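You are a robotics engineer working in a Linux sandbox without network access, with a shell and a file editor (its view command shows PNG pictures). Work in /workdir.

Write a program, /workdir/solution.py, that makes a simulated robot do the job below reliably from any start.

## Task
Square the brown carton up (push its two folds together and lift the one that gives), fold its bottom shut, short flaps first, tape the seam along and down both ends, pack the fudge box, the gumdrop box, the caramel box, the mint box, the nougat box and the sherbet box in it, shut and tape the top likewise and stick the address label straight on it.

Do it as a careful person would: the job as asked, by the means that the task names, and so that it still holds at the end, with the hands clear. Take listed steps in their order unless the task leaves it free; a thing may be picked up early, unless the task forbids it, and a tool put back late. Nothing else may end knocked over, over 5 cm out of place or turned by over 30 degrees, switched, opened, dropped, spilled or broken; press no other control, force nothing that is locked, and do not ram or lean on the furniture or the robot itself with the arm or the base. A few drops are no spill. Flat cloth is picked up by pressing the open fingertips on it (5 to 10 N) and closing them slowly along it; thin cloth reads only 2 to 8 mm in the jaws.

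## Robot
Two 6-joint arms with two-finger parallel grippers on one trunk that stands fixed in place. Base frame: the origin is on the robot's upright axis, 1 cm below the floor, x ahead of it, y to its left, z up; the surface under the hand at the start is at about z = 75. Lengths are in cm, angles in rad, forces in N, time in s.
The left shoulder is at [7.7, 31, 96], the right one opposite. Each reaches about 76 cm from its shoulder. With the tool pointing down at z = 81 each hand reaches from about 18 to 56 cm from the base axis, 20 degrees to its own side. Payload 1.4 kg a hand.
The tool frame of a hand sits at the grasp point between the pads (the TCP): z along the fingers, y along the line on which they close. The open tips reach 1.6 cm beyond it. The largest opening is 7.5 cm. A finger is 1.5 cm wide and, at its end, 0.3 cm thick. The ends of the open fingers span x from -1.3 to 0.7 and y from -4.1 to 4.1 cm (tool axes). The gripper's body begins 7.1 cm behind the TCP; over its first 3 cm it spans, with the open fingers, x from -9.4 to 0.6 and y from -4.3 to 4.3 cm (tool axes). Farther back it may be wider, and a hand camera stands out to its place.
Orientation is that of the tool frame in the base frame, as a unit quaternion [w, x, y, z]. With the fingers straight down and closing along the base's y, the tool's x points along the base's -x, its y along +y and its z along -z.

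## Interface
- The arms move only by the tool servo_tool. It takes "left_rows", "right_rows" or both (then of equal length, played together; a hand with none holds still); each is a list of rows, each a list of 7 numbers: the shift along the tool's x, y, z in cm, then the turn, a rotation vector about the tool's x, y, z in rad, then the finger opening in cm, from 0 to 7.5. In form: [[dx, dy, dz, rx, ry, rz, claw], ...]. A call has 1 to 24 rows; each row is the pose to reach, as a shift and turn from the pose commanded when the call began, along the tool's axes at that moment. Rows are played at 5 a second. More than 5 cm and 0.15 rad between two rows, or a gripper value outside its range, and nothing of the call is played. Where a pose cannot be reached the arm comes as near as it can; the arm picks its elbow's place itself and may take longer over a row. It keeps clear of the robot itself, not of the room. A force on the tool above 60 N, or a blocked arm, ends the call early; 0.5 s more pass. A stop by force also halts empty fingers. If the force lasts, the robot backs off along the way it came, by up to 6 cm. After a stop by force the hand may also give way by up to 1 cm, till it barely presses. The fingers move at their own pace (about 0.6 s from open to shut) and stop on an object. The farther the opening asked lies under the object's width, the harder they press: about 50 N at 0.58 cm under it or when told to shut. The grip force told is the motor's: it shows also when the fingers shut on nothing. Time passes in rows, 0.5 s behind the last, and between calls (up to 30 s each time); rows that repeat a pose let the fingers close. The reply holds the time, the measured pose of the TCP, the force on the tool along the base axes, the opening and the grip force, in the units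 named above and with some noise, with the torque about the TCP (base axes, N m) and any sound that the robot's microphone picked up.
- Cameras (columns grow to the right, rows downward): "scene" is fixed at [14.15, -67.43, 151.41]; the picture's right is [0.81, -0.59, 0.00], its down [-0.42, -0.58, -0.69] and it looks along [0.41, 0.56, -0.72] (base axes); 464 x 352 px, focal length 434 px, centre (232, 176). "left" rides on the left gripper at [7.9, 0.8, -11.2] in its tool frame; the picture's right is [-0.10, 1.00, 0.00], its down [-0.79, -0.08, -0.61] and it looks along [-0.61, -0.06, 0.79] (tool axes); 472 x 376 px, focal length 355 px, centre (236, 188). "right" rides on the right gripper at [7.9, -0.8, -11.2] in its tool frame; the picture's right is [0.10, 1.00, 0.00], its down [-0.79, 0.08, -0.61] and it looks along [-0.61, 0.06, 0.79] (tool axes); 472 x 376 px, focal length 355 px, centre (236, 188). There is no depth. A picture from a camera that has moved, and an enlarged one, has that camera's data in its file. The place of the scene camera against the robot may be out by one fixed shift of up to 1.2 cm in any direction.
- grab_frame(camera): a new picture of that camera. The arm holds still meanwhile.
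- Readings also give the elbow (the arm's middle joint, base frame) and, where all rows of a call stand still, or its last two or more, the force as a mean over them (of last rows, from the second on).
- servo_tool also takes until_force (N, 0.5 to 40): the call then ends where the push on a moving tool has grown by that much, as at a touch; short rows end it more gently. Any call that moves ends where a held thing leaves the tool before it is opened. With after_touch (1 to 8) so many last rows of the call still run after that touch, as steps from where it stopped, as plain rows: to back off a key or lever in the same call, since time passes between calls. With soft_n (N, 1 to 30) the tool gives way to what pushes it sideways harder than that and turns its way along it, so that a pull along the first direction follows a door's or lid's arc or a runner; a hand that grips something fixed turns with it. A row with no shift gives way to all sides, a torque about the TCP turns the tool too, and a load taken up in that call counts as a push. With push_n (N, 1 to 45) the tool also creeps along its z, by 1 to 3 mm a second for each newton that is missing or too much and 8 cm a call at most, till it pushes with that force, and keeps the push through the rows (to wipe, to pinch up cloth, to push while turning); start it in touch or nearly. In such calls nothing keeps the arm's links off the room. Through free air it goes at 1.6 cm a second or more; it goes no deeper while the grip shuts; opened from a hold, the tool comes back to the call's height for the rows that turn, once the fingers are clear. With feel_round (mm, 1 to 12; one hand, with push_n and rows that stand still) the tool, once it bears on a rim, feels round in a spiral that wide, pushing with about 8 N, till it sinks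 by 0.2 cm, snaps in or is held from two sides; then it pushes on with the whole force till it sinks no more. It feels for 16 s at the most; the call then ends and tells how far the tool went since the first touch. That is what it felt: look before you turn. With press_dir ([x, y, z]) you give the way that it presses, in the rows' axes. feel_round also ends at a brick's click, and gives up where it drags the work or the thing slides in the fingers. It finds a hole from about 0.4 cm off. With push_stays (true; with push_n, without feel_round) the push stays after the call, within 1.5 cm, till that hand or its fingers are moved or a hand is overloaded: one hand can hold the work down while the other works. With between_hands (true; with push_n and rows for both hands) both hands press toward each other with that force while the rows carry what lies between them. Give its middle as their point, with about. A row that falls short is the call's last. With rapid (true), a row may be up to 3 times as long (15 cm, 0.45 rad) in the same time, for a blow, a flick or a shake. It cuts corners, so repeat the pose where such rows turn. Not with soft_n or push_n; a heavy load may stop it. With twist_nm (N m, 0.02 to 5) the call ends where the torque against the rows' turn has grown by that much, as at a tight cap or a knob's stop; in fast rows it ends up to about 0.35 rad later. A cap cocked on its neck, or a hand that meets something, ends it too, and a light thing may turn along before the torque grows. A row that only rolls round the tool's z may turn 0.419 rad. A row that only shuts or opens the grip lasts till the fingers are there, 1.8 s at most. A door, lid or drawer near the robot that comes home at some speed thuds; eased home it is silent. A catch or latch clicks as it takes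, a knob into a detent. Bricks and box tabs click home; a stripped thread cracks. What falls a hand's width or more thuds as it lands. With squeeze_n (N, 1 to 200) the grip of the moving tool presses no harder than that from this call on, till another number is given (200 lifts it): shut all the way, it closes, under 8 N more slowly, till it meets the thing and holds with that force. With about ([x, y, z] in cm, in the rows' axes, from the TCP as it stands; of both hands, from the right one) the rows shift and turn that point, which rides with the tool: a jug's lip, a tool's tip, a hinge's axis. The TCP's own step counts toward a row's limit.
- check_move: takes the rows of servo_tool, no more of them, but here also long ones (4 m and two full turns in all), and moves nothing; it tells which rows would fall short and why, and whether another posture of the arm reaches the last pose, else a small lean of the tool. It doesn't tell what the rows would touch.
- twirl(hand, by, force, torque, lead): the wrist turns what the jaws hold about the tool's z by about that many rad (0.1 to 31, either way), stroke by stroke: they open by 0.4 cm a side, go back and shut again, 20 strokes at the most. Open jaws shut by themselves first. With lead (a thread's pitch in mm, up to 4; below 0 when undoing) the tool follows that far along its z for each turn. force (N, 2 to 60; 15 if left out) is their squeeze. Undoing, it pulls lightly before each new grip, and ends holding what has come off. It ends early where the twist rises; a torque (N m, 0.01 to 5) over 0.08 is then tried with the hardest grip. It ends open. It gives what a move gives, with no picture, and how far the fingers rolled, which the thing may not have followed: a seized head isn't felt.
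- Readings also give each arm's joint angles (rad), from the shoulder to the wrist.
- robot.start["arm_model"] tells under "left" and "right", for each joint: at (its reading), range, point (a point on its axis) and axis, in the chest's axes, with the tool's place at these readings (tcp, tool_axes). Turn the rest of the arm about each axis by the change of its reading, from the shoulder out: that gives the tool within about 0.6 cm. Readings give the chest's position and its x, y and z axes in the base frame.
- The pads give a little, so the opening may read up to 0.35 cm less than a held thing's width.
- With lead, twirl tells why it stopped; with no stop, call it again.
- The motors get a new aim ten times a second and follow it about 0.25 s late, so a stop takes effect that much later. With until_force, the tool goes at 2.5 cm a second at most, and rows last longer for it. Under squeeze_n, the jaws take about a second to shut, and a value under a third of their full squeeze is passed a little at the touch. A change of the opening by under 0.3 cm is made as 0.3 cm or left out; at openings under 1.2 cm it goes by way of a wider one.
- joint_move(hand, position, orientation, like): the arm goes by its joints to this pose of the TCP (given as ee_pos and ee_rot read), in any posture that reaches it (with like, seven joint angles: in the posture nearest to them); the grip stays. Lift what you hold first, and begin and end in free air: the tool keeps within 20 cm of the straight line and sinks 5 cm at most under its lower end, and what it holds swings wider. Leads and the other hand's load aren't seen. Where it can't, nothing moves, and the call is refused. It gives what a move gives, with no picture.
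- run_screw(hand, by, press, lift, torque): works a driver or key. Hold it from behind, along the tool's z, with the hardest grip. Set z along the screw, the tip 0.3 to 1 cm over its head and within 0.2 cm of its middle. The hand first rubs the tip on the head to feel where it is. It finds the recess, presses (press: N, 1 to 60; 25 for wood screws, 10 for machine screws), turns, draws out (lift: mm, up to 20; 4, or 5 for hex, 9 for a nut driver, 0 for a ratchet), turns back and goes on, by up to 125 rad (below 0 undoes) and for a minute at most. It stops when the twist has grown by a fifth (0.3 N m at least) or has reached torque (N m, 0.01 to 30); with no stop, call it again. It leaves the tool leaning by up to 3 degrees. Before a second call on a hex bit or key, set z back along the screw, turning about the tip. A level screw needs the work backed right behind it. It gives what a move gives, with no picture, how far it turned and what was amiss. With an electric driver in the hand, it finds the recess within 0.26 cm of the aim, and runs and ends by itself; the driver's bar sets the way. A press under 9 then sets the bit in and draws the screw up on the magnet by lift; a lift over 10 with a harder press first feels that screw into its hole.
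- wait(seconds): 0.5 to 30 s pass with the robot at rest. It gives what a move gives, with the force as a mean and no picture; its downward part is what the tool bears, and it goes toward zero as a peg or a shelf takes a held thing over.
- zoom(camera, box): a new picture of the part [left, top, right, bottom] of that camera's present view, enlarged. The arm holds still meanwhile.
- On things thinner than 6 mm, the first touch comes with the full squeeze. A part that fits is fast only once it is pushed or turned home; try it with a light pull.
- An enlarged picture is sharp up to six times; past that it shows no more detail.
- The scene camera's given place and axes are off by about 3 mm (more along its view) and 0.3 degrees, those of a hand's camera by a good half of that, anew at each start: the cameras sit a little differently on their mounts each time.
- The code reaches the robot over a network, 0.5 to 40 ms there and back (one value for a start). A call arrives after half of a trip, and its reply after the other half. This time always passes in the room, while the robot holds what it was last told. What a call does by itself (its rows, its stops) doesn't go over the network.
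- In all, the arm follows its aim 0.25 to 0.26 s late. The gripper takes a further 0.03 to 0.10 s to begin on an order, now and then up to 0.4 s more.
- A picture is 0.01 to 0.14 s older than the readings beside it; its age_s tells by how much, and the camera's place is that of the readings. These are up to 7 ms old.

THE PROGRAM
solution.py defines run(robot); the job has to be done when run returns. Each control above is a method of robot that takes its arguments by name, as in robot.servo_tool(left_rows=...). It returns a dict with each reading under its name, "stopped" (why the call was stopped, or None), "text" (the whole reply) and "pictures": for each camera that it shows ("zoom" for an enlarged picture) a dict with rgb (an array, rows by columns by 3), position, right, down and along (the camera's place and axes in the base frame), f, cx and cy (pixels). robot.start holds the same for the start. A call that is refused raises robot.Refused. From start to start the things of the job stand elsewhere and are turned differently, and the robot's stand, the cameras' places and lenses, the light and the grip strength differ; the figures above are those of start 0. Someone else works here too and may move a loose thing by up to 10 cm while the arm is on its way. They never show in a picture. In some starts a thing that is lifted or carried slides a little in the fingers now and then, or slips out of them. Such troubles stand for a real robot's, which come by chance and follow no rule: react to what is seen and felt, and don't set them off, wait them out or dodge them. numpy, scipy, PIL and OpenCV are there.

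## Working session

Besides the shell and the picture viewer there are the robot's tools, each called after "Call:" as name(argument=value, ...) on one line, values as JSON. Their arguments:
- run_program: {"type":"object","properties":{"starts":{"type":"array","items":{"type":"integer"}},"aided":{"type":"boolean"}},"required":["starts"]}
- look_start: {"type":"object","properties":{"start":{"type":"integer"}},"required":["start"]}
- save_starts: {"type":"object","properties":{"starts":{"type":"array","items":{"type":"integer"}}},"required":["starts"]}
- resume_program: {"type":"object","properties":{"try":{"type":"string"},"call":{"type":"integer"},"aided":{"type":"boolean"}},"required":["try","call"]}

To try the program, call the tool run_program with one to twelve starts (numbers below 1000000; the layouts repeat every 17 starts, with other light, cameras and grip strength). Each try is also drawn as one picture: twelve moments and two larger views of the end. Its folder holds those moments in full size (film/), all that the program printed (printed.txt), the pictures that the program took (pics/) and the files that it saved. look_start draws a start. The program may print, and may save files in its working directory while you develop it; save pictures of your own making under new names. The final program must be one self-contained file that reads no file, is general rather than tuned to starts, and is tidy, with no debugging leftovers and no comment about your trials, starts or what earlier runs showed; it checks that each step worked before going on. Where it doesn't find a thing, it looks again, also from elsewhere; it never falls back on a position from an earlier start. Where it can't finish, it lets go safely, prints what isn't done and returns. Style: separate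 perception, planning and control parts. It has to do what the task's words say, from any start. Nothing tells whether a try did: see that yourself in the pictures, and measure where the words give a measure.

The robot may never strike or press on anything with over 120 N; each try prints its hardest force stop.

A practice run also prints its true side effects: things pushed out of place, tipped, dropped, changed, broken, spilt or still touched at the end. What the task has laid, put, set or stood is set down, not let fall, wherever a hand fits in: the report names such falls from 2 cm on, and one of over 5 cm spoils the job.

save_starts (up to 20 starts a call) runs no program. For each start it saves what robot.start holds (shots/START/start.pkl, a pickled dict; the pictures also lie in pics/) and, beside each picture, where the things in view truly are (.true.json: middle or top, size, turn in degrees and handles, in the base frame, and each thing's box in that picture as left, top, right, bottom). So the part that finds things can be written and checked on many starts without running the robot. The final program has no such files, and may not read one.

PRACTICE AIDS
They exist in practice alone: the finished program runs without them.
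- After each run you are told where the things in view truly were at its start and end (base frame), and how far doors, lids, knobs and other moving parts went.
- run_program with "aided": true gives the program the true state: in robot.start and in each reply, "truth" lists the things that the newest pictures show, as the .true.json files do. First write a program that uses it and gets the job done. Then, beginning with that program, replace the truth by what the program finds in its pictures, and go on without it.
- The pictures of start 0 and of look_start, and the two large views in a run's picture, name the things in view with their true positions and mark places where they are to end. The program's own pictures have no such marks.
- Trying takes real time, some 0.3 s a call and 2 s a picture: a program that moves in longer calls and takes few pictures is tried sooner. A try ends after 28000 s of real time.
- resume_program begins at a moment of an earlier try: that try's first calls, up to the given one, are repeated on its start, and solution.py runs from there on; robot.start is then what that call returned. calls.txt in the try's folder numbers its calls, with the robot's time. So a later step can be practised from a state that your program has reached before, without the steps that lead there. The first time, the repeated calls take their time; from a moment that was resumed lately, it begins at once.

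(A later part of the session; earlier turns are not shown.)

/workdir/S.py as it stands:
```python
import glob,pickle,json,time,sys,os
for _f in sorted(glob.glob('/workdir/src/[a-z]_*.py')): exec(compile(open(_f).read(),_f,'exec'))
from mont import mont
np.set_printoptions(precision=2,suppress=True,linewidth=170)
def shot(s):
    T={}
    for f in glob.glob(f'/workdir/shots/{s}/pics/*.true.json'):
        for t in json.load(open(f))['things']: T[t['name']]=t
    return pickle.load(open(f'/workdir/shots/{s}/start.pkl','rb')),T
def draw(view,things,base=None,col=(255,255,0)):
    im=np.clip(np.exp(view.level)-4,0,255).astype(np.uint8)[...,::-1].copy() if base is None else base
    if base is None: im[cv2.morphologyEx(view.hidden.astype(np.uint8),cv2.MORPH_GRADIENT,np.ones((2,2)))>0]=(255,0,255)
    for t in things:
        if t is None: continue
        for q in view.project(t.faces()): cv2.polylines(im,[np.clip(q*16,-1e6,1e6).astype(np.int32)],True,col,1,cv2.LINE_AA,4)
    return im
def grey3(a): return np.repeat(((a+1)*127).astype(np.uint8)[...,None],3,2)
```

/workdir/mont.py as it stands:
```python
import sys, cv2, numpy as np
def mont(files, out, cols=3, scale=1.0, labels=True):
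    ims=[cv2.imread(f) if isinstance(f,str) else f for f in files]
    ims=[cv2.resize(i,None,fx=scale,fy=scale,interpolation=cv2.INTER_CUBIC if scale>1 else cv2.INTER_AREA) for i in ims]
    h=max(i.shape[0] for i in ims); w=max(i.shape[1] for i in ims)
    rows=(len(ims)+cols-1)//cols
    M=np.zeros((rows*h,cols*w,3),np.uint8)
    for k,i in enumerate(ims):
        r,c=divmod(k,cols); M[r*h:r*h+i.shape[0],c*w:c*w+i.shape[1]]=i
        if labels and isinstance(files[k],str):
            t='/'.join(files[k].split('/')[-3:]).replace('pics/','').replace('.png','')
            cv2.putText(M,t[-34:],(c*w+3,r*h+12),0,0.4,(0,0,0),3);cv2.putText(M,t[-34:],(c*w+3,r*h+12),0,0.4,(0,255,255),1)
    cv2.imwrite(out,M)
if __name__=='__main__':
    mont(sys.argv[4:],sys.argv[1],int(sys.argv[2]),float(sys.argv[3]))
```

```bash
cd /workdir && cat src/i_eyes.py; cat src/z_dev.py
```

```text
# =============================================================================================
# Control: taking pictures, and keeping track of the things
# =============================================================================================

class Eyes:
    """Points the cameras, and enters what they find in the workplace."""

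    def __init__(self, hands, place):
        self.hands, self.place = hands, place
        self.calibration = Calibration()
        self.overview = None

    def shoot(self, camera, box=None):
        hands = self.hands
        if box is None:
            picture = hands.call('grab_frame', camera=camera)['pictures'][camera]
        else:
            picture = hands.call('zoom', camera=camera, box=[int(side) for side in box])['pictures']['zoom']
        return Shot(camera, picture, {hand: hands.joints(hand) for hand in HANDS},
                    {hand: hands.opening(hand) for hand in HANDS}, dict(hands.load))

    def view(self, camera, box=None):
        return self.calibration.view(self.shoot(camera, box))

    def close_up(self, point, size):
        """The scene camera's view of about so many cm round a point."""
        whole = self.overview
        half = whole.size / 2 * min(1., whole.focal * size / norm(point - place_of(whole.frame)) / whole.size[1])
        middle = np.clip(whole.project(point), half, whole.size - half)
        return self.view('scene', [*(middle - half), *(middle + half)])

    def tour(self, hand, targets, distances, room):
        hands, shots = self.hands, []
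        room = replace(room, balls=hands.balls(OTHER[hand]))
        for joints in spread_out([viewpoints(hand, hands.arm[hand], target, distances, room) for target in targets],
                                 hands.joints(hand)):
            with contextlib.suppress(Trouble):
                hands.travel(hand, joints, room)
                shots.append(self.shoot(hand))
        return shots

    def glance(self, hand, target, distances, unlike=(), steepness=35, side=None):
        """Views of the target from a handy posture: one, or none if there is no way.

        If it can, the camera keeps away from the views `unlike`, and on the given `side` of the target.
        """
        hands, room = self.hands, room_of(self.place)
        if hands.busy(hand) or hands.load[hand] is not None:
            return []
        arm, (middles, radii) = hands.arm[hand], hands.balls(OTHER[hand])
        room = replace(room, balls=(middles, radii - 3.5 * hands.busy(OTHER[hand])))
        joints = viewpoints(hand, arm, target, distances, room, steepness)
        if not len(joints):
            return []
        cost = norm((joints - hands.joints(hand)) * [1.5, 1, 1, 1, 1, 0.7])
        sights = unit(place_of(arm.tool(joints) @ hand_camera(hand)) - target)
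        if side is not None:
            cost += 8 * norm(sights - unit(side))
        for view in unlike:
            cost += 6 * ramp(norm(sights - unit(place_of(view.frame) - target)), 0.6, 0)
        middles, radii = arm.balls(joints, 0)
        scene_line = np.linspace(target, place_of(self.overview.frame), 20)
        cost += 3 * ramp((cdist(middles.reshape(-1, 3), scene_line).min(1).reshape(-1, len(radii)) - radii).min(1), 16, 0)
        for index in np.argsort(cost)[:3]:
            with contextlib.suppress(Trouble):
                hands.travel(hand, joints[index], room)
                return [self.view(hand)]
        return []

    def survey(self):
        """Calibrate the arms and cameras on the flat carton, then find everything else."""
        hands, place, calibration = self.hands, self.place, self.calibration
        for hand in HANDS:
            hands.travel(hand, REST[hand], Room(84))
        hands.grip(left=0, right=0)
        carton = self.find_carton_roughly()
        room = Room(carton.table + 7, (Block(shift(carton.x + 54, 0, 100), vec(30, 100, 60)),))
        width, height = self.overview.size
        shots = [self.shoot('scene', [left * width, top * height, (left + 0.6) * width, (top + 0.6) * height])
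                 for left, top in zip(*grid([0, 0.4], [0, 0.4]))]
        sides = []
        for hand in HANDS:
            side = SIDE[hand]
            corners = [(17, 10), (17, -10), (-17, 10), (-17, -10), (17, 10), (17, -10), (-10, 0), (10, 0), (0, 0)]
            shots += self.tour(hand, [carton.point(side * along, across, 0) for along, across in corners], (25, 45), room)
            beside = [(-7, 34), (12, 34), (20, 18)]
            sides += self.tour(hand, [carton.place + [ahead, -side * out, 0] for ahead, out in beside], (33, 48), room)
            hands.travel(hand, REST[hand], room)
        place.carton, miss = calibration.fit(shots, carton)
        if miss > 0.25:
            raise Trouble('the cameras do not agree on where the carton lies')
        hands.arm = {hand: calibration.arm(hand) for hand in HANDS}
        views = [calibration.view(shot) for shot in shots + sides]
        for ahead, out in ((0, 30), (20, 25), (-10, 40), (10, 50)):
            missing = self.find_things(views)
            for hand in {'left' if name in BOXES else 'right' for name in missing}:
                targets = [carton.place + [ahead + step, -SIDE[hand] * out, 0] for step in (-8, 8)]
                views += [calibration.view(shot) for shot in self.tour(hand, targets, (30, 55), room)]
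            if not missing:
                return self.find_furniture(views)
        raise Trouble('not found: ' + ', '.join(missing))

    def find_carton_roughly(self):
        self.overview = self.view('scene')
        carton = find_flat_carton(self.overview, 75)
        for hand, side in itertools.product(HANDS, (-10, 10, -25)):
            if not carton:
                for shot in self.tour(hand, [vec(42, side, 75)], (48, 62), Room(88)):
                    carton = find_flat_carton(self.calibration.view(shot), 75)
                self.hands.travel(hand, REST[hand], Room(88))
        if not carton:
            raise Trouble('not found: the carton')
        return carton

    def find_things(self, views):
        """Look for what is not found yet; gives the names of what is still missing."""
        place, (x, y, table) = self.place, self.place.carton.place
        place.gun = place.gun or find_gun(Gun(x - 13, y - 40, table, 0), 21, views)
        place.label = place.label or find_label(Label(x + 20, y - 28, table, 0), 18, views)
        for name in sorted(set(BOXES) - set(place.boxes), key=PLAINEST_FIRST.index):
            box = find_box(name, Box(x + 5, y + 25, table, 0), 36, views, place.things())
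            if box:
                place.boxes[name] = box
        found = {'tape gun': place.gun, 'label': place.label, **dict.fromkeys(BOXES), **place.boxes}
        return [name for name, thing in found.items() if not thing]

    def find_furniture(self, views):
        place, middle = self.place, self.place.carton.place
        place.edges = [find_edge(middle + 10 * X, 90, np.arange(30, 80, 0.7), 50, views),
                       find_edge(middle + 10 * X, -90, np.arange(40, 80, 0.7), 50, views),
                       find_edge(middle, 180, np.arange(13, 30, 0.7), 90, views)]
        front = find_edge(middle + 6 * Y, 180, -np.arange(16, 45, 0.7), 40, views)
        place.board = Board(front.x, front.y, front.table, front.yaw + 180)

    def look_at_carton(self, hands=HANDS, or_else=(), **spread):
        """Fit the carton anew; `spread` tells by how much its place and angles may differ from the belief.

        If the belief does not fit, the states `or_else` are tried as well.
        """
        belief, views = self.place.carton, []
        middle = belief.faces().reshape(-1, 3).mean(0)
        for wider in (1, 2, 4):
            for hand in hands:
                views += self.glance(hand, middle, np.add((34, 50), 2 * wider), views)
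            sightings = [sight_carton(view) for view in views[-4:] + [self.close_up(middle, 44 + 6 * wider)]]
            for expected in (belief, *or_else):
                carton = fit_carton(expected, carton_spread(expected, spread, wider), sightings)
                if carton:
                    self.place.carton = carton
                    return carton
        raise Trouble('the carton is not as it should be')

    def look_for(self, thing, find, hands, height):
        """Find a thing again from two sides, and farther afield if it is not where it was."""
        middle, views = thing.faces().reshape(-1, 3).mean(0), []
        for reach, distances in ((4, (18, 30)), (13, (28, 45)), (26, (38, 58))):
            for hand in hands:
                views += self.glance(hand, middle, np.add(distances, height), views, steepness=30)
            found = find(reach, [view.beside(self.place.carton) for view in views + [self.close_up(middle, 20 + height + 2 * reach)]])
            if found:
                return found
        raise Trouble(f'the {type(thing).__name__.lower()} is not to be seen')

    def look_at_box(self, name):
        place, box = self.place, self.place.boxes[name]
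        place.boxes[name] = self.look_for(box, lambda reach, views: find_box(name, box, reach, views, place.things(box)),
                                          HANDS if box.y < 5 else ('left', 'left'), 0)
        return place.boxes[name]

    def check_boxes(self):
        """Look over the boxes on the table, and find again those that do not show where they were."""
        boxes = self.place.boxes
        middle = np.mean([box.place for box in boxes.values()], 0)
        views = self.glance('left', middle, (38, 55), steepness=55) + [self.close_up(middle, 55)]
        for name, box in list(boxes.items()):
            seen = [agreement(box, Sighting(view, like_box(view, name, box.place))) for view in views]
            matches = [match for match, visible in seen if visible > 0.5]
            if matches and max(matches) < 0.6:
                self.look_at_box(name)

    def look_at_gun(self):
        gun = self.place.gun
        self.place.gun = self.look_for(gun, lambda reach, views: find_gun(gun, reach, views), ('right', 'right'), 10)
        return self.place.gun

    def look_at_label(self):
        label = self.place.label
        self.place.label = self.look_for(label, lambda reach, views: find_label(label, reach, views), ('right', 'right'), 5)
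        return self.place.label

    def look_at_laid_label(self, expected):
        middle, views = place_of(expected.face), [self.view('right')] if self.hands.pinching['right'] else []
        for _ in range(2):
            views += self.glance('left', middle, (19, 34), views, steepness=25)
            label = find_laid_label(expected, views + [self.close_up(middle, 26)])
            if label:
                return label
        raise Trouble('the label is not on the carton')

    def look_at_tape(self):
        """Whether tape shows wherever the seam's line can be seen."""
        carton = self.place.carton
        views = [self.close_up(carton.point(0, 0, carton.top - 3), 36)]
        for hand in HANDS:
            outward = carton.way(SIDE[hand], 0, 0)
            views += self.glance(hand, carton.point(SIDE[hand] * 8, 0, carton.top), (25, 42), steepness=15, side=outward + 0.7 * UP)
        depths = tape_depths(carton, views)
        print('   tape', np.round(depths * 100))
        return not (depths < 0.08).any()

    def still_there(self, hand, thing, likeness):
        """Whether the hand's camera, as far as it can tell, shows the thing in its place."""
        view = self.view(hand)
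        match, visible = agreement(thing, Sighting(view, likeness(view)))
        return match > 0.6 or visible < 0.2


# ---- development harness (not in the final build) ----
import pickle, time, traceback
np.set_printoptions(precision=2, suppress=True, linewidth=160)
class Spy:
    def __init__(s, robot):
        s.r=robot; s.start=robot.start; s.Refused=robot.Refused; s.n=0; s.truth={}; s.fresh={}; s.log=[]; s.take(robot.start); s.said=set(); s.pics=0
    def take(s, r):
        s.last=r
        if 'truth' in r: s.fresh.update({t['name']:t for t in r['truth']}); s.truth.update(s.fresh)
    def __getattr__(s, name):
        def f(**k):
            s.n+=1; r=getattr(s.r,name)(**k)
            if name in('servo_tool','wait') and 'travel' not in [f.name for f in traceback.extract_stack()]: s.fresh={}
            s.take(r)
            if name in('grab_frame','zoom'): s.pics+=1
            for l in r['text'].split('\n'):
                if not l.startswith(('left_','right_','clock','chest','left joints allow','right joints allow')) and 'times; it has' not in l and 'stops so far' not in l and l.strip() and l!='taken' and 'rip' not in l.split(): print(f'   [{s.n}]',l[:140])
            return r
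        return f
import json, os, sys
CFG=json.load(open('/workdir/dev.json'))
WALLS={'front':(0,8.65),'back':(0,-8.65),'left':(-12.2,0),'right':(12.2,0)}
def true_carton(F):
    """middle, yaw, tilt, angles from the true state"""
    g=lambda n:F.get('brown carton '+n); A={n.split()[2][0]+n.split()[3][0]:t['now'] for n,t in F.items() if 'now' in t and n.startswith('brown')}
    th=A.get('rw',A.get('lw',180-A.get('bw',np.nan))); A['rw']=th; th=90 if np.isnan(th) else th; P,Q=[],[]
    for w,(x,y) in WALLS.items():
        c=np.array([x-y*cos(th),y*sin(th),0]); t=F.get('brown carton') if w=='front' else g(w+' wall'); d=np.array([np.sign(y),0,0]) if y else np.sign(x)*np.array([cos(th),-sin(th),0])
        if t: P.append(c); Q.append(t['centre'])
        for e,s in (('bottom',-1),('top',1)):
            t=g(f'{w} {e} flap')
            if t: p=c+[0,0,s*(4.7 if x else 5.07)]; P+=[p,p+8*s*d]; Q+=[t['pivot'],np.array(t['pivot'])+8*np.array(t['axis'])]
    if len(P)<3: return None
    P,Q=np.array(P,float),np.array(Q,float); R=Rotation.align_vectors(Q-Q.mean(0),P-P.mean(0))[0].as_matrix()
    true_carton.R=R
    return Q.mean(0)-R@P.mean(0),wrap(bearing(R[:,0])+90,180)-90,np.degrees(np.arccos(min(1,abs(R[2,2])))),A
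def tc(tag=''):
    t=true_carton(SPY.fresh)
    if t is None: return tag+' (no truth)'
    m,yaw,tilt,A=t; m=apply(JOB.dev['G'],m); end='t' if JOB.place.carton.other_end_shut else 'b'
    return f"{tag} T({m[0]:.1f},{m[1]:.1f},{yaw+bearing(JOB.dev['G'][:3,0]):.0f}) t{tilt:.0f} c{A.get('rw',A.get('lw',0)):.0f} "+' '.join(f'{k}{v:.0f}' for k,v in sorted(A.items()) if k[1]!='w' and abs(v)>1.5 and (k[1]==end or abs(v-90)>4))
def dbg(tag='',size=50,at=None):
    v=JOB.eyes.close_up(JOB.place.carton.point(0,0,12) if at is None else at,size); cv2.imwrite(f'dbg{SPY.n:04d}.png',np.clip(np.exp(v.level)-4,0,255).astype(np.uint8)[...,::-1] if 'zoom' not in SPY.last['pictures'] else SPY.last['pictures']['zoom']['rgb'][...,::-1])
    if tag!='': print('  ',SPY.n,tc(str(tag)))
def lag(tag='',hs=HANDS):
    h=JOB.hands; R=JOB.place.carton.frame[:3,:3]; F=lambda v,n=1:' '.join(f'{x:.{n}f}' for x in v)
    print('  ',SPY.n,tag,*[f"| {k[0]} tip {F(apply(inverse(JOB.place.carton.frame),h.fingertip(k)))} lag {F((apply(h.order[k],FINGERTIP)-apply(h.read_pose(k),FINGERTIP))@R)} F {F(np.array(h.reading[k+'_contact_force'])@R,0)} g{h.opening(k):.1f}" for k in hs])
def _wrap(cls,name,after):
    f=getattr(cls,name)
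    def g(s,*a,**k):
        r=f(s,*a,**k); after(s,r,*a); return r
    setattr(cls,name,g)
def _seen(s,c,*a):
    if CFG.get('v',1) and 'G' in JOB.dev: print(f"  {SPY.n} see({c.x:.1f},{c.y:.1f},{c.yaw:.0f}) c{c.corner:.0f} "+' '.join(f'{n}{getattr(c,n):.0f}' for n in FLAPS if abs(getattr(c,n))>1.5),tc('|'))
_wrap(Eyes,'look_at_carton',_seen)
SHOTS=[]
_wrap(Eyes,'shoot',lambda s,r,*a:SHOTS.append(r))
def _logged(name):
    f=getattr(Eyes,name)
    def g(s,*a,**k):
        import copy
        del SHOTS[:]; before=copy.deepcopy(s.place); r=None
        try: r=f(s,*a,**k); return r
        finally:
            if SPY: save(f'look{SPY.n:04d}.pkl',dict(name=name,before=before,a=a,k=k,shots=SHOTS,r=r,truth=SPY.fresh,cal=s.calibration,G=JOB.dev.get('G')))
    setattr(Eyes,name,g)
for _n in ('look_at_carton','look_at_box','look_at_gun','look_at_label','look_at_laid_label','look_at_tape'): _logged(_n)
def _surveyed(s,r):
    t=SPY.truth.get('brown carton'); c=s.place.carton; JOB.dev['gun0']=SPY.truth.get('red tape gun')
    if t: m=apply(pose(t['centre'])@rot_z(t['yaw']),[8.5,0,0]); m[2]=t['foot_top_z'][0]; JOB.dev['G']=c.frame@inverse(pose(m)@rot_z(t['yaw']))
_wrap(Eyes,'survey',_surveyed)
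class _P(pickle.Pickler):
    def persistent_id(s,o):
        if isinstance(o,Spy): return 'SPY'
        if isinstance(o,type) and globals().get(o.__name__) is o: return o.__name__
class _U(pickle.Unpickler):
    def persistent_load(s,p): return globals()[p]
def save(name,o): _P(open(name,'wb')).dump(o)
def restore(name): return _U(open(name,'rb')).load()
SPY=None
import builtins
def print(*a,**k):
    if SPY is None or CFG.get('loud') or str(a[0]).startswith(('FAILED','Trying','END','no mark')): builtins.print(*([f'{SPY.n}'] if SPY and str(a[0]).startswith('Trying') else []),*a,**k)
    if SPY is not None: builtins.print(*a,**k,file=open('log.txt','a'))
def summary():
    T=SPY.truth; J=JOB; dbg('',40); t=true_carton(SPY.fresh) or true_carton(T); l=T['address label']; g=T.get('red tape gun'); g0=J.dev.get('gun0')
    print('END',tc(),'label',np.round(apply(inverse(pose(t[0])@rot_z(t[1])),l['centre']),1),'%.1f'%wrap(l['yaw']+90-t[1],180),l['foot_top_z'],'gun',g0 and (np.subtract(g['centre'],g0['centre']).round(1),g['yaw']-g0['yaw']))
def gun_in_hand(tag):
    J=JOB; h=J.hands; dbg('',50,h.tool('right')[:3,3]-8*UP); t=SPY.fresh.get('red tape gun')
    if t and 'handles' in t:
        F=inverse(h.tool('right')@inverse(J.grasp))@J.dev['G']; print('  ',SPY.n,tag,'gun centre',(apply(F,t['centre'])-[15.35,1.69,0]).round(1),'handle',apply(F,t['handles'][0]).round(1),'roller',J.roller().round(1),tc())
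def _around(cls,name,before=None,after=None):
    f=getattr(cls,name)
    def g(s,*a,**k):
        on=SPY is not None and 'G' in JOB.dev
        if on and before: before(s,*a)
        r=f(s,*a,**k)
        if on and after: after(s,r,*a)
        return r
    setattr(cls,name,g)
_around(Taper,'tape_first_half',lambda s:gun_in_hand('start'),lambda s,r:gun_in_hand('half'))
_around(Taper,'tape_second_half',None,lambda s,r:gun_in_hand('end'))
_around(Taper,'roll',None,lambda s,r,*st:print('     ',SPY.n,np.round(st[-1],1),s.roller().round(1)))
_mv=Hands.move
def _move(s,*a,**k):
    who=sys._getframe(1); tag=f'{who.f_code.co_name}:{who.f_lineno-who.f_code.co_firstlineno}'
    try: return _mv(s,*a,**k)
    finally:
        if SPY is not None and 'G' in JOB.dev and who.f_code.co_name!='roll':
            lag('. '+tag,[h for h in HANDS if h in k or s.busy(h)])
            if {f.name for f in traceback.extract_stack()}&set(CFG.get('trace',[])): dbg('   =')
Hands.move=_move
_around(Hands,'grip',None,lambda s,r,*a:a and print('  ',SPY.n,'gripped',[(s.opening(h),s.reading[h+'_finger_force']) for h in HANDS]))
_around(Hands,'aim_anew',lambda s,h,o:print('  ',SPY.n,'sync',h,place_of(s.order[h]-s.read_pose(h)).round(1)))
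def _lab(s,l,*a):
    t=SPY.fresh.get('address label'); print('  ',SPY.n,'label (%.1f,%.1f,%.1f) b%.0f'%(l.x,l.y,l.yaw,l.bent),t and (apply(JOB.dev['G'],t['centre']).round(1),t['yaw']+90,t['foot_top_z']))
_around(Eyes,'look_at_laid_label',None,_lab); _around(Eyes,'look_at_label',None,_lab)
def _box(s,b,n):
    t=SPY.fresh.get(n+' box'); print('  ',SPY.n,n,'(%.1f,%.1f,%.0f)'%(b.x,b.y,b.yaw),b.size.round(1),t and ((place_of(b.middle)-apply(JOB.dev['G'],t['centre'])).round(1),round(wrap(b.yaw-t['yaw']-90,180)),t['size']))
_around(Eyes,'look_at_box',None,_box)
def _packed(s,r,n):
    c=true_carton(SPY.fresh)
    if c: print('  ',SPY.n,'in:',*[f"{k[0]}{np.round(apply(inverse(pose(c[0])@rot_z(c[1])),t['centre']),1)}{wrap(t['yaw']+90-c[1],180):.0f}/{t['tilt']}" for k in BOXES for t in [SPY.fresh.get(k+' box')] if t and k not in s.place.boxes])
_around(Packer,'pack',None,_packed)
def run(robot):
    global SPY,JOB
    SPY=Spy(robot); first=0; key=lambda r:[r['clock'],r['left_ee_pos'],r['right_ee_pos']]
    if robot.start['clock']>0:
        import glob
        for f in sorted(glob.glob('/workdir/runs/*/mark*.json'))[::-1]:
            k=json.load(open(f))
            if abs(k[0]-robot.start['clock'])<4 and np.allclose(k[1:],key(robot.start)[1:],atol=.5): break
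        else: print('no mark',key(robot.start)); return
        JOB,first,SPY.n,T=restore(f[:-4]+'pkl'); SPY.truth={**T,**SPY.truth}; N=Job(SPY)
        for a,b in ((JOB,N),(JOB.hands,N.hands),(JOB.eyes,N.eyes),(JOB.place,N.place)): a.__dict__.update({**b.__dict__,**a.__dict__})
    else: JOB=Job(SPY); JOB.dev={}
    for i,(what,step) in enumerate(JOB.steps()):
        if i<first: continue
        t0=time.process_time()
        try: step()
        except Exception as e:
            print('FAILED',what,SPY.n,repr(e),' < '.join(f'{f.name}:{f.lineno}' for f in traceback.extract_tb(e.__traceback__)[::-1][:5])); save('fail.pkl',JOB)
            if 'G' in JOB.dev: dbg('end')
            return
        print(f'#{i} {what[:14]} @{SPY.n} {time.process_time()-t0:.0f}s'); save(f'mark{i}.pkl',(JOB,i+1,SPY.n,SPY.truth)); json.dump(key(JOB.hands.reading),open(f'mark{i}.json','w'))
        if i>=CFG.get('until',99): return
    if 'G' in JOB.dev: summary()


def tips():
    t=true_carton(SPY.fresh); h=JOB.hands
    return ' '.join(str(np.round(h.fingertip(k)[2]-JOB.place.table,1)) for k in HANDS)+' z%.1f'%(apply(JOB.dev['G'],t[0])[2]-JOB.place.table)+' inK '+' '.join(str(np.round(true_carton.R.T@(apply(inverse(JOB.dev['G']),h.fingertip(k))-t[0]),1)) for k in HANDS)
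```

```bash
cd /workdir && sed -n '/^#5/,$p' runs/084_start6/log.txt | cut -c1-220 | head -70
```

```text
#5 fold the short @339 6s
   342 . take_flap:6 | l tip -7.7 9.2 25.5 lag -0.1 0.1 -0.4 F -1 -1 2 g4.5
   345 . crease:4 | l tip -7.5 2.1 20.1 lag -0.8 0.5 -2.4 F -0 1 2 g0.3
   347 . crease:6 | l tip -7.8 3.2 22.2 lag 0.0 0.2 -0.1 F 2 -1 -0 g0.3
   349 . unpinch:3 | l tip -7.9 0.2 23.7 lag 0.2 -0.2 0.7 F 1 1 -2 g4.5
  354 see(41.5,-6.7,-37) c88 R99 F44 L98 | T(41.3,-6.7,-38) t0 c88 bb42 lb95 rb92
   358 . press_flap:8 | l tip -0.5 1.6 18.7 lag -2.9 1.3 -5.6 F -2 0 11 g0.0
   360 . press_flap:10 | l tip 0.3 1.1 25.5 lag 0.0 -0.1 1.1 F -0 0 -1 g0.0
  365 see(41.0,-7.5,-37) c88 R99 F55 L98 | T(40.9,-7.6,-37) t0 c88 bb53 lb95 rb92
   367 . hold_down:5 | r tip 4.9 3.0 25.3 lag 0.1 0.2 0.0 F 1 2 1 g0.0
   368    = T(40.9,-7.6,-37) t0 c88 bb53 lb95 rb92
   369 . hold_down:8 | r tip 5.0 2.8 18.1 lag 1.3 -2.0 -5.4 F 3 2 18 g0.0
   370    = T(40.9,-7.6,-37) t0 c88 bb90 lb95 rb92
   373 . take_flap:6 | l tip -8.2 -9.0 25.6 lag -0.1 0.2 -0.5 F -0 1 1 g4.5 | r tip 4.9 2.8 18.2 lag 1.4 -2.1 -5.4 F 2 3 16 g0.0
   374    = T(40.9,-7.6,-37) t0 c88 bb90 lb95 rb92
   377 . crease:4 | l tip -8.0 -2.5 23.8 lag -1.1 0.2 -6.7 F -9 2 22 g1.6 | r tip 4.5 2.7 18.1 lag 1.8 -2.0 -5.3 F 4 -2 12 g0.0
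   378    = T(41.1,-7.4,-44) t1 c91 bb91 fb42 lb110 rb99
   380 . crease:6 | l tip -7.9 -2.6 24.1 lag -0.5 -0.7 -2.0 F 1 1 1 g0.7 | r tip 4.6 2.5 18.0 lag 1.7 -1.8 -5.2 F 1 -0 12 g0.0
   381    = T(41.1,-7.6,-45) t1 c92 bb91 fb42 lb109 rb97
   383 . unpinch:3 | l tip -8.6 -1.2 23.9 lag 0.4 1.3 0.2 F -0 -3 -3 g4.5 | r tip 4.5 2.7 18.0 lag 1.8 -2.0 -5.2 F -3 -2 10 g0.0
   384    = T(41.2,-7.1,-47) t0 c91 bb91 fb31 lb105 rb96
  387 see(41.0,-7.4,-48) c92 N24 R99 F90 L98 | T(41.1,-7.1,-47) t0 c91 bb91 fb22 lb104 rb96
   [390] left hand out of reach, approached as far as the arm can: row 2 (row 2: the arm would meet the other arm; short by 0.7 cm and 0.0 rad)
   390 . press_flap:8 | l tip -5.8 -6.6 29.0 lag -3.9 4.3 -14.5 F 1 -0 1 g0.0 | r tip 4.1 3.3 18.0 lag 2.1 -1.6 -5.2 F -1 -3 14 g0.0
   391    = T(41.1,-7.1,-47) t0 c91 bb91 fb22 lb104 rb96
   [393] left hand out of reach, approached as far as the arm can: row 13 (row 13: joint 4 at its end (1 is at the shoulder); short by 1.1 cm and 0.0
   393 . press_flap:10 | l tip -4.5 -6.5 41.0 lag -1.5 5.3 -14.2 F -1 0 -2 g0.0 | r tip 4.1 3.3 18.0 lag 2.1 -1.5 -5.2 F -1 -2 13 g0.0
   394    = T(41.1,-7.2,-47) t0 c91 bb91 fb22 lb104 rb96
   394 sync left [  3.1   4.5 -14. ]
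  398 see(41.1,-7.1,-46) c91 N30 R99 F90 L98 | T(41.1,-7.2,-47) t0 c91 bb91 fb22 lb104 rb96
   400 . press_flap:8 | l tip -6.0 -3.8 22.5 lag -4.0 1.9 -7.9 F -7 -2 24 g0.0 | r tip 4.3 3.0 18.0 lag 2.1 -1.6 -5.2 F -0 0 12 g0.0
   401    = T(41.2,-7.1,-47) t0 c91 bb91 fb44 lb104 rb96
   403 . press_flap:10 | l tip -6.1 -1.4 26.8 lag 0.2 0.4 -0.1 F -4 1 -2 g0.0 | r tip 4.3 3.1 18.0 lag 2.0 -1.7 -5.3 F -1 -2 14 g0.0
   404    = T(41.3,-7.0,-48) t0 c91 bb91 fb24 lb104 rb95
  407 see(41.1,-7.2,-48) c91 N29 R99 F90 L98 | T(41.3,-7.1,-48) t0 c91 bb91 fb24 lb104 rb95
   [409] left hand out of reach, approached as far as the arm can: row 3 (row 3: the arm would meet the other arm; short by 1.0 cm and 0.0 rad)
   409 . press_flap:8 | l tip -5.9 -6.1 28.3 lag -3.6 3.6 -13.6 F 1 -0 2 g0.0 | r tip 4.2 3.2 18.0 lag 2.1 -1.6 -5.3 F 0 -2 14 g0.0
   410    = T(41.2,-7.1,-48) t0 c91 bb91 fb24 lb104 rb95
   [412] left hand out of reach, approached as far as the arm can: row 13 (row 13: joint 4 at its end (1 is at the shoulder); short by 1.3 cm and 0.0
   412 . press_flap:10 | l tip -4.6 -5.8 39.9 lag -1.4 4.6 -13.2 F -2 -1 -1 g0.0 | r tip 4.2 3.2 18.0 lag 2.1 -1.6 -5.3 F -1 -1 14 g0.0
   413    = T(41.2,-7.1,-48) t0 c91 bb91 fb24 lb104 rb95
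   413 sync left [  2.6   4.  -13. ]
  417 see(41.2,-7.1,-47) c91 N32 R99 F90 L98 | T(41.2,-7.1,-48) t0 c91 bb91 fb24 lb104 rb95
FAILED fold the long bottom flaps 417 Trouble('it did not work in several tries') until:2084 < shape:2089 < fold_near_flap:2685 < fold_long_bottom_flaps:2692 < run:3018
   418 end T(41.2,-7.1,-48) t0 c91 bb91 fb24 lb104 rb95
```

```bash
cd /workdir && for s in 12 15; do sed -n '/^#5/,$p' runs/084_start$s/log.txt | cut -c1-170 | head -28; done; cat dm; ls runs/084_start6/dbg*
```

```text
#5 fold the short @601 7s
   605 . take_flap:6 | l tip -8.0 8.3 26.5 lag 0.1 0.6 -1.4 F 1 2 2 g4.5
   608 . crease:4 | l tip -7.7 1.7 20.4 lag -0.7 0.9 -2.7 F 1 -2 1 g0.3
   610 . crease:6 | l tip -8.0 2.7 22.8 lag 0.1 0.6 -0.7 F -1 -1 1 g0.3
   612 . unpinch:3 | l tip -8.2 -0.5 24.6 lag 0.3 0.5 -0.4 F -1 2 -1 g4.5
  618 see(42.7,-6.2,-38) c89 R97 F44 L88 | T(42.7,-6.2,-38) t0 c88 bb42 lb91 rb94
   622 . press_flap:8 | l tip -1.0 1.2 19.1 lag -3.2 1.1 -5.6 F 2 0 11 g0.0
   624 . press_flap:10 | l tip -0.3 0.5 27.8 lag 0.4 0.5 -1.2 F -4 0 -2 g0.0
  630 see(42.4,-7.1,-38) c89 N-2 R97 F54 L88 | T(42.4,-7.2,-38) t0 c88 bb53 lb91 rb94
   632 . hold_down:5 | r tip 6.2 3.3 25.9 lag 0.8 -0.1 -0.6 F 2 1 2 g0.0
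   633    = T(42.3,-7.2,-38) t0 c88 bb53 lb91 rb94
   634 . hold_down:8 | r tip 6.9 3.3 18.8 lag 1.4 -3.6 -7.4 F 1 -0 16 g0.0
   635    = T(42.4,-7.2,-38) t0 c88 bb90 lb91 rb94
   639 . take_flap:6 | l tip -8.3 -9.5 26.5 lag 0.1 0.6 -1.4 F 0 -0 1 g4.5 | r tip 6.8 3.3 18.8 lag 1.4 -3.6 -7.4 F 3 1 16 g0.0
   640    = T(42.4,-7.2,-38) t0 c88 bb90 lb91 rb94
   643 . crease:4 | l tip -7.8 -2.2 24.7 lag -1.0 -0.3 -7.6 F -9 1 18 g1.3 | r tip 6.9 3.1 18.7 lag 1.4 -3.4 -7.4 F 4 -2 12 g0.0
   644    = T(43.0,-7.1,-43) t0 c92 bb90 fb39 lb95 rb94
   646 . crease:6 | l tip -7.9 -2.4 25.0 lag -0.3 -1.0 -2.9 F -2 4 1 g0.6 | r tip 6.9 3.0 18.7 lag 1.4 -3.3 -7.4 F 3 -1 16 g0.0
   647    = T(42.9,-7.2,-43) t0 c92 bb90 fb39 lb95 rb94
   649 . unpinch:3 | l tip -8.6 -0.8 24.8 lag 0.4 0.9 -0.6 F -0 -1 -1 g4.5 | r tip 6.9 3.0 18.7 lag 1.4 -3.3 -7.4 F 2 -1 15 g0.0
   650    = T(42.9,-7.2,-43) t0 c92 bb90 fb20 lb95 rb94
  653 see(42.9,-7.2,-43) c93 N20 R97 F89 L88 | T(42.9,-7.2,-43) t0 c92 bb90 fb20 lb95 rb94
   657 . press_flap:8 | l tip -5.2 -5.6 21.6 lag -3.7 3.2 -7.4 F -3 -7 17 g0.0 | r tip 6.1 4.0 18.7 lag 1.7 -3.8 -7.3 F 2 2 12 g0.0
   658    = T(43.4,-6.7,-43) t0 c92 bb90 fb39 lb95 rb94
   660 . press_flap:10 | l tip -5.6 -2.3 26.7 lag 0.0 1.3 -0.1 F -3 1 -2 g0.0 | r tip 6.1 4.0 18.7 lag 1.7 -3.8 -7.3 F 2 -1 15 g0.0
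   661    = T(43.4,-6.6,-44) t0 c92 bb90 fb20 lb95 rb94
  664 see(43.1,-6.8,-43) c92 N21 R97 F90 L88 | T(43.3,-6.7,-44) t0 c92 bb90 fb20 lb95 rb94
   667 . press_flap:8 | l tip -5.6 -6.8 19.9 lag -3.7 4.7 -5.5 F -3 -7 9 g0.0 | r tip 6.3 3.8 18.6 lag 1.6 -4.1 -7.2 F -1 3 11 g0.0
#5 fold the short @260 10s
   263 . take_flap:6 | l tip -5.2 10.0 26.5 lag -0.0 -0.2 -0.6 F -0 0 1 g4.5
   266 . crease:4 | l tip -5.0 0.3 21.3 lag -0.6 1.2 -3.7 F -5 -1 12 g0.3
   268 . crease:6 | l tip -5.3 2.1 23.0 lag 0.1 0.4 -0.3 F -2 -1 0 g0.3
   270 . unpinch:3 | l tip -5.4 0.3 23.5 lag 0.1 -0.2 0.8 F -0 1 -2 g4.5
  275 see(40.1,-7.2,-39) c88 R112 F37 L98 | T(40.0,-7.0,-38) t0 c88 bb38 ft-4 lb91 rb96
   279 . press_flap:8 | l tip 0.1 2.2 18.5 lag -2.7 0.8 -5.6 F -0 1 10 g0.0
   281 . press_flap:10 | l tip 0.2 1.1 25.7 lag 0.1 -0.1 0.9 F 0 1 -1 g0.0
  286 see(40.0,-7.4,-39) c89 R112 F56 L98 | T(39.8,-7.3,-38) t0 c88 bb53 lb91 rb96
   288 . hold_down:5 | r tip 4.8 3.1 25.7 lag 0.2 0.1 -0.4 F 3 3 2 g0.0
   289    = T(39.8,-7.3,-38) t0 c88 bb53 lb91 rb96
   290 . hold_down:8 | r tip 5.1 2.7 18.2 lag 1.6 -2.1 -6.0 F -4 -1 12 g0.0
   291    = T(40.0,-7.1,-38) t0 c88 bb90 lb91 rb96
   294 . take_flap:6 | l tip -8.0 -8.7 25.4 lag -0.2 0.1 -0.7 F 1 -0 2 g4.5 | r tip 5.1 2.7 18.2 lag 1.6 -2.1 -6.0 F -2 -2 13 g0.0
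   295    = T(40.0,-7.1,-38) t0 c88 bb90 lb91 rb96
   297 . crease:4 | l tip -7.6 -2.8 23.8 lag -0.9 0.1 -6.6 F -8 -4 20 g1.8 | r tip 4.7 2.5 18.0 lag 2.0 -1.9 -5.8 F 1 -2 14 g0.0
   298    = T(40.1,-7.0,-46) t2 c92 bb90 fb38 lb99 rb96
   300 . crease:6 | l tip -7.7 -2.9 24.2 lag -0.3 -0.6 -2.3 F -3 2 4 g0.8 | r tip 4.7 2.5 18.0 lag 2.0 -1.9 -5.8 F 1 -3 12 g0.0
   301    = T(40.1,-7.0,-46) t2 c92 bb90 fb38 lb99 rb96
   303 . unpinch:3 | l tip -8.5 -1.1 24.1 lag 0.5 1.2 -0.2 F 2 -3 -2 g4.5 | r tip 4.7 2.4 18.0 lag 2.0 -1.8 -5.8 F 1 -1 14 g0.0
   304    = T(40.0,-7.0,-46) t1 c92 bb90 fb30 lb99 rb96
  307 see(39.7,-7.3,-44) c91 N24 R112 F90 L98 | T(40.0,-7.1,-46) t1 c92 bb90 fb18 lb99 rb96
   310 . press_flap:8 | l tip -5.2 -6.2 20.4 lag -4.2 4.4 -6.4 F -4 -6 15 g0.0 | r tip 4.7 2.9 18.0 lag 2.2 -1.6 -5.8 F 1 -1 13 g0.0
   311    = T(40.0,-7.0,-46) t1 c92 bb90 fb37 lb99 rb96
   313 . press_flap:10 | l tip -5.9 -2.6 26.2 lag 0.1 1.6 0.2 F -4 -1 -2 g0.0 | r tip 4.7 3.5 18.0 lag 2.1 -2.1 -5.8 F -2 0 13 g0.0
   314    = T(40.5,-6.1,-51) t1 c92 bb90 fb26 lb98 rb96
  317 see(40.3,-6.5,-50) c95 N25 R112 F90 L98 | T(40.5,-6.1,-51) t1 c92 bb90 fb19 lb98 rb96 rt2
   319 . press_flap:8 | l tip -5.5 -4.3 22.2 lag -3.1 1.9 -8.0 F -7 -5 21 g0.0 | r tip 4.6 3.0 18.0 lag 2.3 -1.9 -5.8 F 1 1 13 g0.0
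#!/bin/bash
# ./dm run [cols scale] [from to]: montage of dbg pictures
cd /workdir; d=$(ls -d runs/$1* | tail -1); python3 mont.py tmp/m.png ${2:-4} ${3:-.75} $(ls $d/dbg*.png | sed -n "${4:-1},${5:-99}p")
runs/084_start6/dbg0368.png
runs/084_start6/dbg0370.png
runs/084_start6/dbg0374.png
runs/084_start6/dbg0378.png
runs/084_start6/dbg0381.png
runs/084_start6/dbg0384.png
runs/084_start6/dbg0391.png
runs/084_start6/dbg0394.png
runs/084_start6/dbg0401.png
runs/084_start6/dbg0404.png
runs/084_start6/dbg0410.png
runs/084_start6/dbg0413.png
runs/084_start6/dbg0418.png
```

```bash
cd /workdir && python3 mont.py tmp/m.png 3 1 runs/084_start6/dbg0374.png runs/084_start6/dbg0378.png runs/084_start15/dbg0298.png
```

```text
(no output)
```

View /workdir/tmp/m.png

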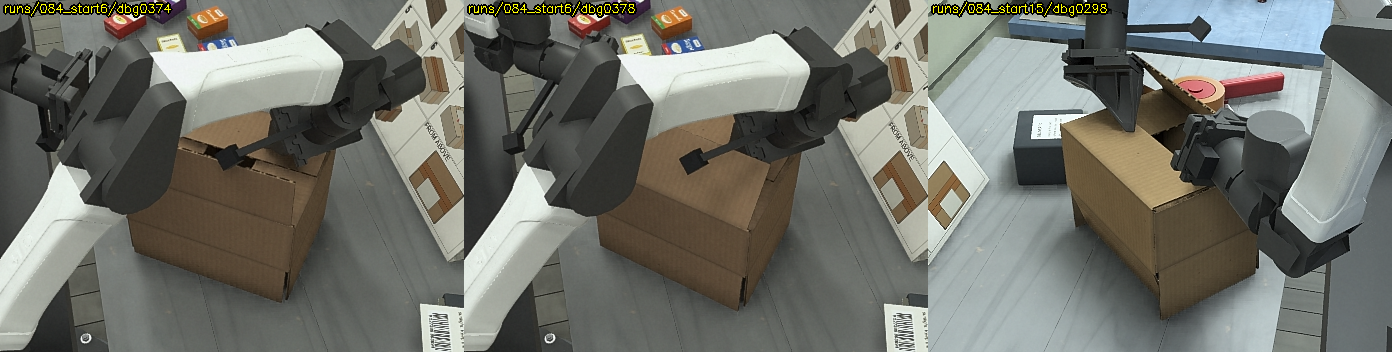

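```bash
cd /workdir && ./show Carton | head -120; cat dry.py | head -80; cat tmp/dry_more.py
```

```text
# c_things.py
class Carton(Thing):
    """The carton. Its frame is on the table under its middle, x along its length to the right.

    The flap angles are those of the end that is worked on, from 0 (open) to 90 (shut). That end is
    on top, or faces the robot while the carton is lying.
    """
    corner: float = 2.          # angle between the walls: 0 flat, 90 square
    N: float = 0.
    R: float = 0.
    F: float = 0.
    L: float = 0.
    lying: bool = True
    other_end_shut: bool = False
    contents: tuple = ()        # boxes, in the carton's frame

    length = property(lambda self: 24.0 * self.scale)       # inside measures
    width = property(lambda self: 17.0 * self.scale)
    wall = property(lambda self: 10.1 * self.scale)
    flap = property(lambda self: self.width / 2)
    rim = property(lambda self: self.wall + (CARD / 2 if self.other_end_shut else self.flap))
    top = property(lambda self: self.rim + CARD / 2)        # of the shut long flaps
    end = property(lambda self: self.length / 2 + CARD)     # x of the right wall's outside

    def span(self, name):
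        return self.length if name in 'NF' else self.width

    def holds(self, box):
        return (np.abs(apply(inverse(self.frame), box.place))[:2] < (self.length / 2, self.width / 2)).all()

    def opened_to(self, corner):
        """The lying carton after its walls have swung up, the lowest one staying in place."""
        moved = self.frame @ shift(self.width / 2 * (cos(corner) - cos(self.corner)))
        return replace(self.moved_to(moved), corner=corner)

    def hinge(self, name):
        """Frame in the middle of a flap's crease: x along it, y inward, z along the open flap."""
        tube = self.frame
        if self.lying:
            whole = self.rim + self.flap
            tube = tube @ shift(0, whole / 2, CARD + self.width / 2 * sin(self.corner)) @ rot_x(90)
        if name in 'FL':
            tube = tube @ rot_z(180)
        if name in 'NF':
            middle = shift(-self.width / 2 * cos(self.corner), -self.width / 2 * sin(self.corner), self.rim)
        else:
            middle = shift(self.length / 2, 0, self.rim - CARD) @ rot_z(self.corner)
        return tube @ middle @ shift(y=-CARD / 2)

    def flap_frame(self, name, angle=None):
        return self.hinge(name) @ rot_x(-np.asarray(getattr(self, name) if angle is None else angle))

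    def panels(self):
        """Frame, half width and half height of the four walls and then of the four flaps."""
        heights = [self.rim if name in 'NF' else self.rim - 1.5 * CARD for name in FLAPS]
        walls = [(self.hinge(name) @ shift(z=-height / 2), self.span(name) / 2, height / 2)
                 for name, height in zip(FLAPS, heights)]
        return walls + [(self.flap_frame(name) @ shift(z=self.flap / 2), self.span(name) / 2 - CARD, self.flap / 2)
                        for name in FLAPS]

    def faces(self):
        outsides = [apply(frame, vec(wide, CARD / 2, high)[..., None, :] * CORNERS[FACES[2]])
                    for frame, wide, high in self.panels()]
        if self.other_end_shut and not self.lying:
            outsides.append(apply(self.frame, rectangle(self.length, self.width)))
        return np.stack(np.broadcast_arrays(*outsides), -3)

    def blocks(self, without=''):
        card = [Block(frame, vec(wide, CARD / 2, high))
                for name, (frame, wide, high) in zip('....' + FLAPS, self.panels()) if name not in without]
        return card + [Block(self.frame @ box.middle, box.size / 2) for box in self.contents]
"""kinematic dry run with perfect perception: dry.py [layouts] (from=step)"""
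from tmp.g2 import *
import S, traceback
from fake import Fake
from multiprocessing import Pool
S.lag=S.dbg=S.tc=S.tips=lambda *a,**k:""; OUT=[]; S.print=lambda *a,**k:OUT.append(' '.join(map(str,a))) if str(a[0]).startswith(('Trying','!')) else None
class V:
    def __init__(s,F): s.frame=F
Eyes.view=lambda s,cam,box=None:V(s.hands.tool(cam)@hand_camera(cam))
Eyes.still_there=lambda *a:True
def lac(s,hands=HANDS,**k):
    c=s.place.carton; v=[]
    for h in hands:
        if not s.hands.busy(h) and s.hands.load[h] is None: v+=s.glance(h,c.faces().reshape(-1,3).mean(0),(36,52),v) or OUT.append('noview') or []
    return c
Eyes.look_at_carton=lac
def lf(s,thing,find,hands,height):
    v=[]
    for h in hands: v+=s.glance(h,thing.faces().reshape(-1,3).mean(0),np.add((18,30),height),v,steepness=30) or s.glance(h,thing.faces().reshape(-1,3).mean(0),np.add((28,45),height),v,steepness=30)
    if not v: OUT.append('noview '+type(thing).__name__)
    return thing
Eyes.look_for=lf
Eyes.close_up=lambda *a:None
S.find_laid_label=lambda e,v:e if len(v)>1 else OUT.append('noview laid') or e
S.tape_depths=lambda c,v:np.ones(1) if len(v)>2 else OUT.append('noview tape') or np.ones(1)
exec(open('/workdir/tmp/dry_more.py').read())
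_op=Hands.opening
def opening(s,h):
    fr=sys._getframe(1); n=fr.f_code.co_name
    return fr.f_locals['box'].size[1] if 'box' in fr.f_locals else 2.1 if 'gun' in n else .3 if n=='pinch' else _op(s,h)
Hands.opening=opening
def one(n):
    del OUT[:]; R=Fake(n%17); J=S.JOB=Job(R); P=workplace(n); M=[m for m in sorted(glob.glob('/workdir/runs/*/mark0.pkl')) if int(m.split('start')[1].split('/')[0])%17==n and m.split('/')[3]>'074']
    if M: K=restore(M[-1])[0]; P=K.place; J.hands.arm=K.hands.arm; OUT.append('real')
    J.place.__dict__.update(P.__dict__); J.eyes.overview=V(pose(R.start['pictures']['scene']['position'])); J.dev={}; t0=time.time(); what=''
    try:
        for h in HANDS: J.hands.travel(h,REST[h],Room(84))
        J.eyes.survey=lambda:None
        for i,(what,step) in enumerate(J.steps()): step()
    except Exception as e: OUT.append(f'FAILED {what} {e!r} '+' < '.join(f'{f.name}:{f.lineno}' for f in traceback.extract_tb(e.__traceback__)[::-1][:5])); J.hands.robot=None; del J.eyes.survey; J.eyes.overview=None; save(f'tmp/dry/fail{n}.pkl',J)
    return f'{n} {f(J.spot) if J.spot else ""} {time.time()-t0:.0f}s '+'; '.join(dict.fromkeys(OUT)).replace('Trying again: ','~')
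if __name__=='__main__':
    for o in Pool(2).imap(one,[int(a) for a in sys.argv[1:]] or range(17)): print(o,flush=True)
_ro=Taper.roller
def _roller(s):
    r=_ro(s)
    if r[0]>10: r[0]=13.5 if len(s.dev.setdefault('n',[]))%9<5 else 10
    return r
def _roller(s):
    r=_ro(s); fr=sys._getframe(1)
    if fr.f_code.co_name=='tape_first_half': r[0]=11 if 'edge' in fr.f_locals else 13.5
    return r
Taper.roller=_roller
def _cb(s):
    if not s.glance('left',np.mean([b.place for b in s.place.boxes.values()],0),(38,55),steepness=55): OUT.append('noview boxes')
Eyes.check_boxes=_cb
_hd=Worker.hold_down; _lo=Worker.lift_off
def _hold(s,h,t,*a): s.dev['held'+h]=t; _hd(s,h,t,*a)
def _lift(s,h,height):
    t=s.dev.pop('held'+h,None)
    if t is not None: s.hands.move(**{h:t})
    _lo(s,h,height)
Worker.hold_down=_hold; Worker.lift_off=_lift
_ft=Hands.fingertip
def _tip(s,h):
    fr=sys._getframe(1); L={**sys._getframe(2).f_locals,**fr.f_locals}
    return L['targets'][h] if 'targets' in L else _ft(s,h)
Hands.fingertip=_tip
```

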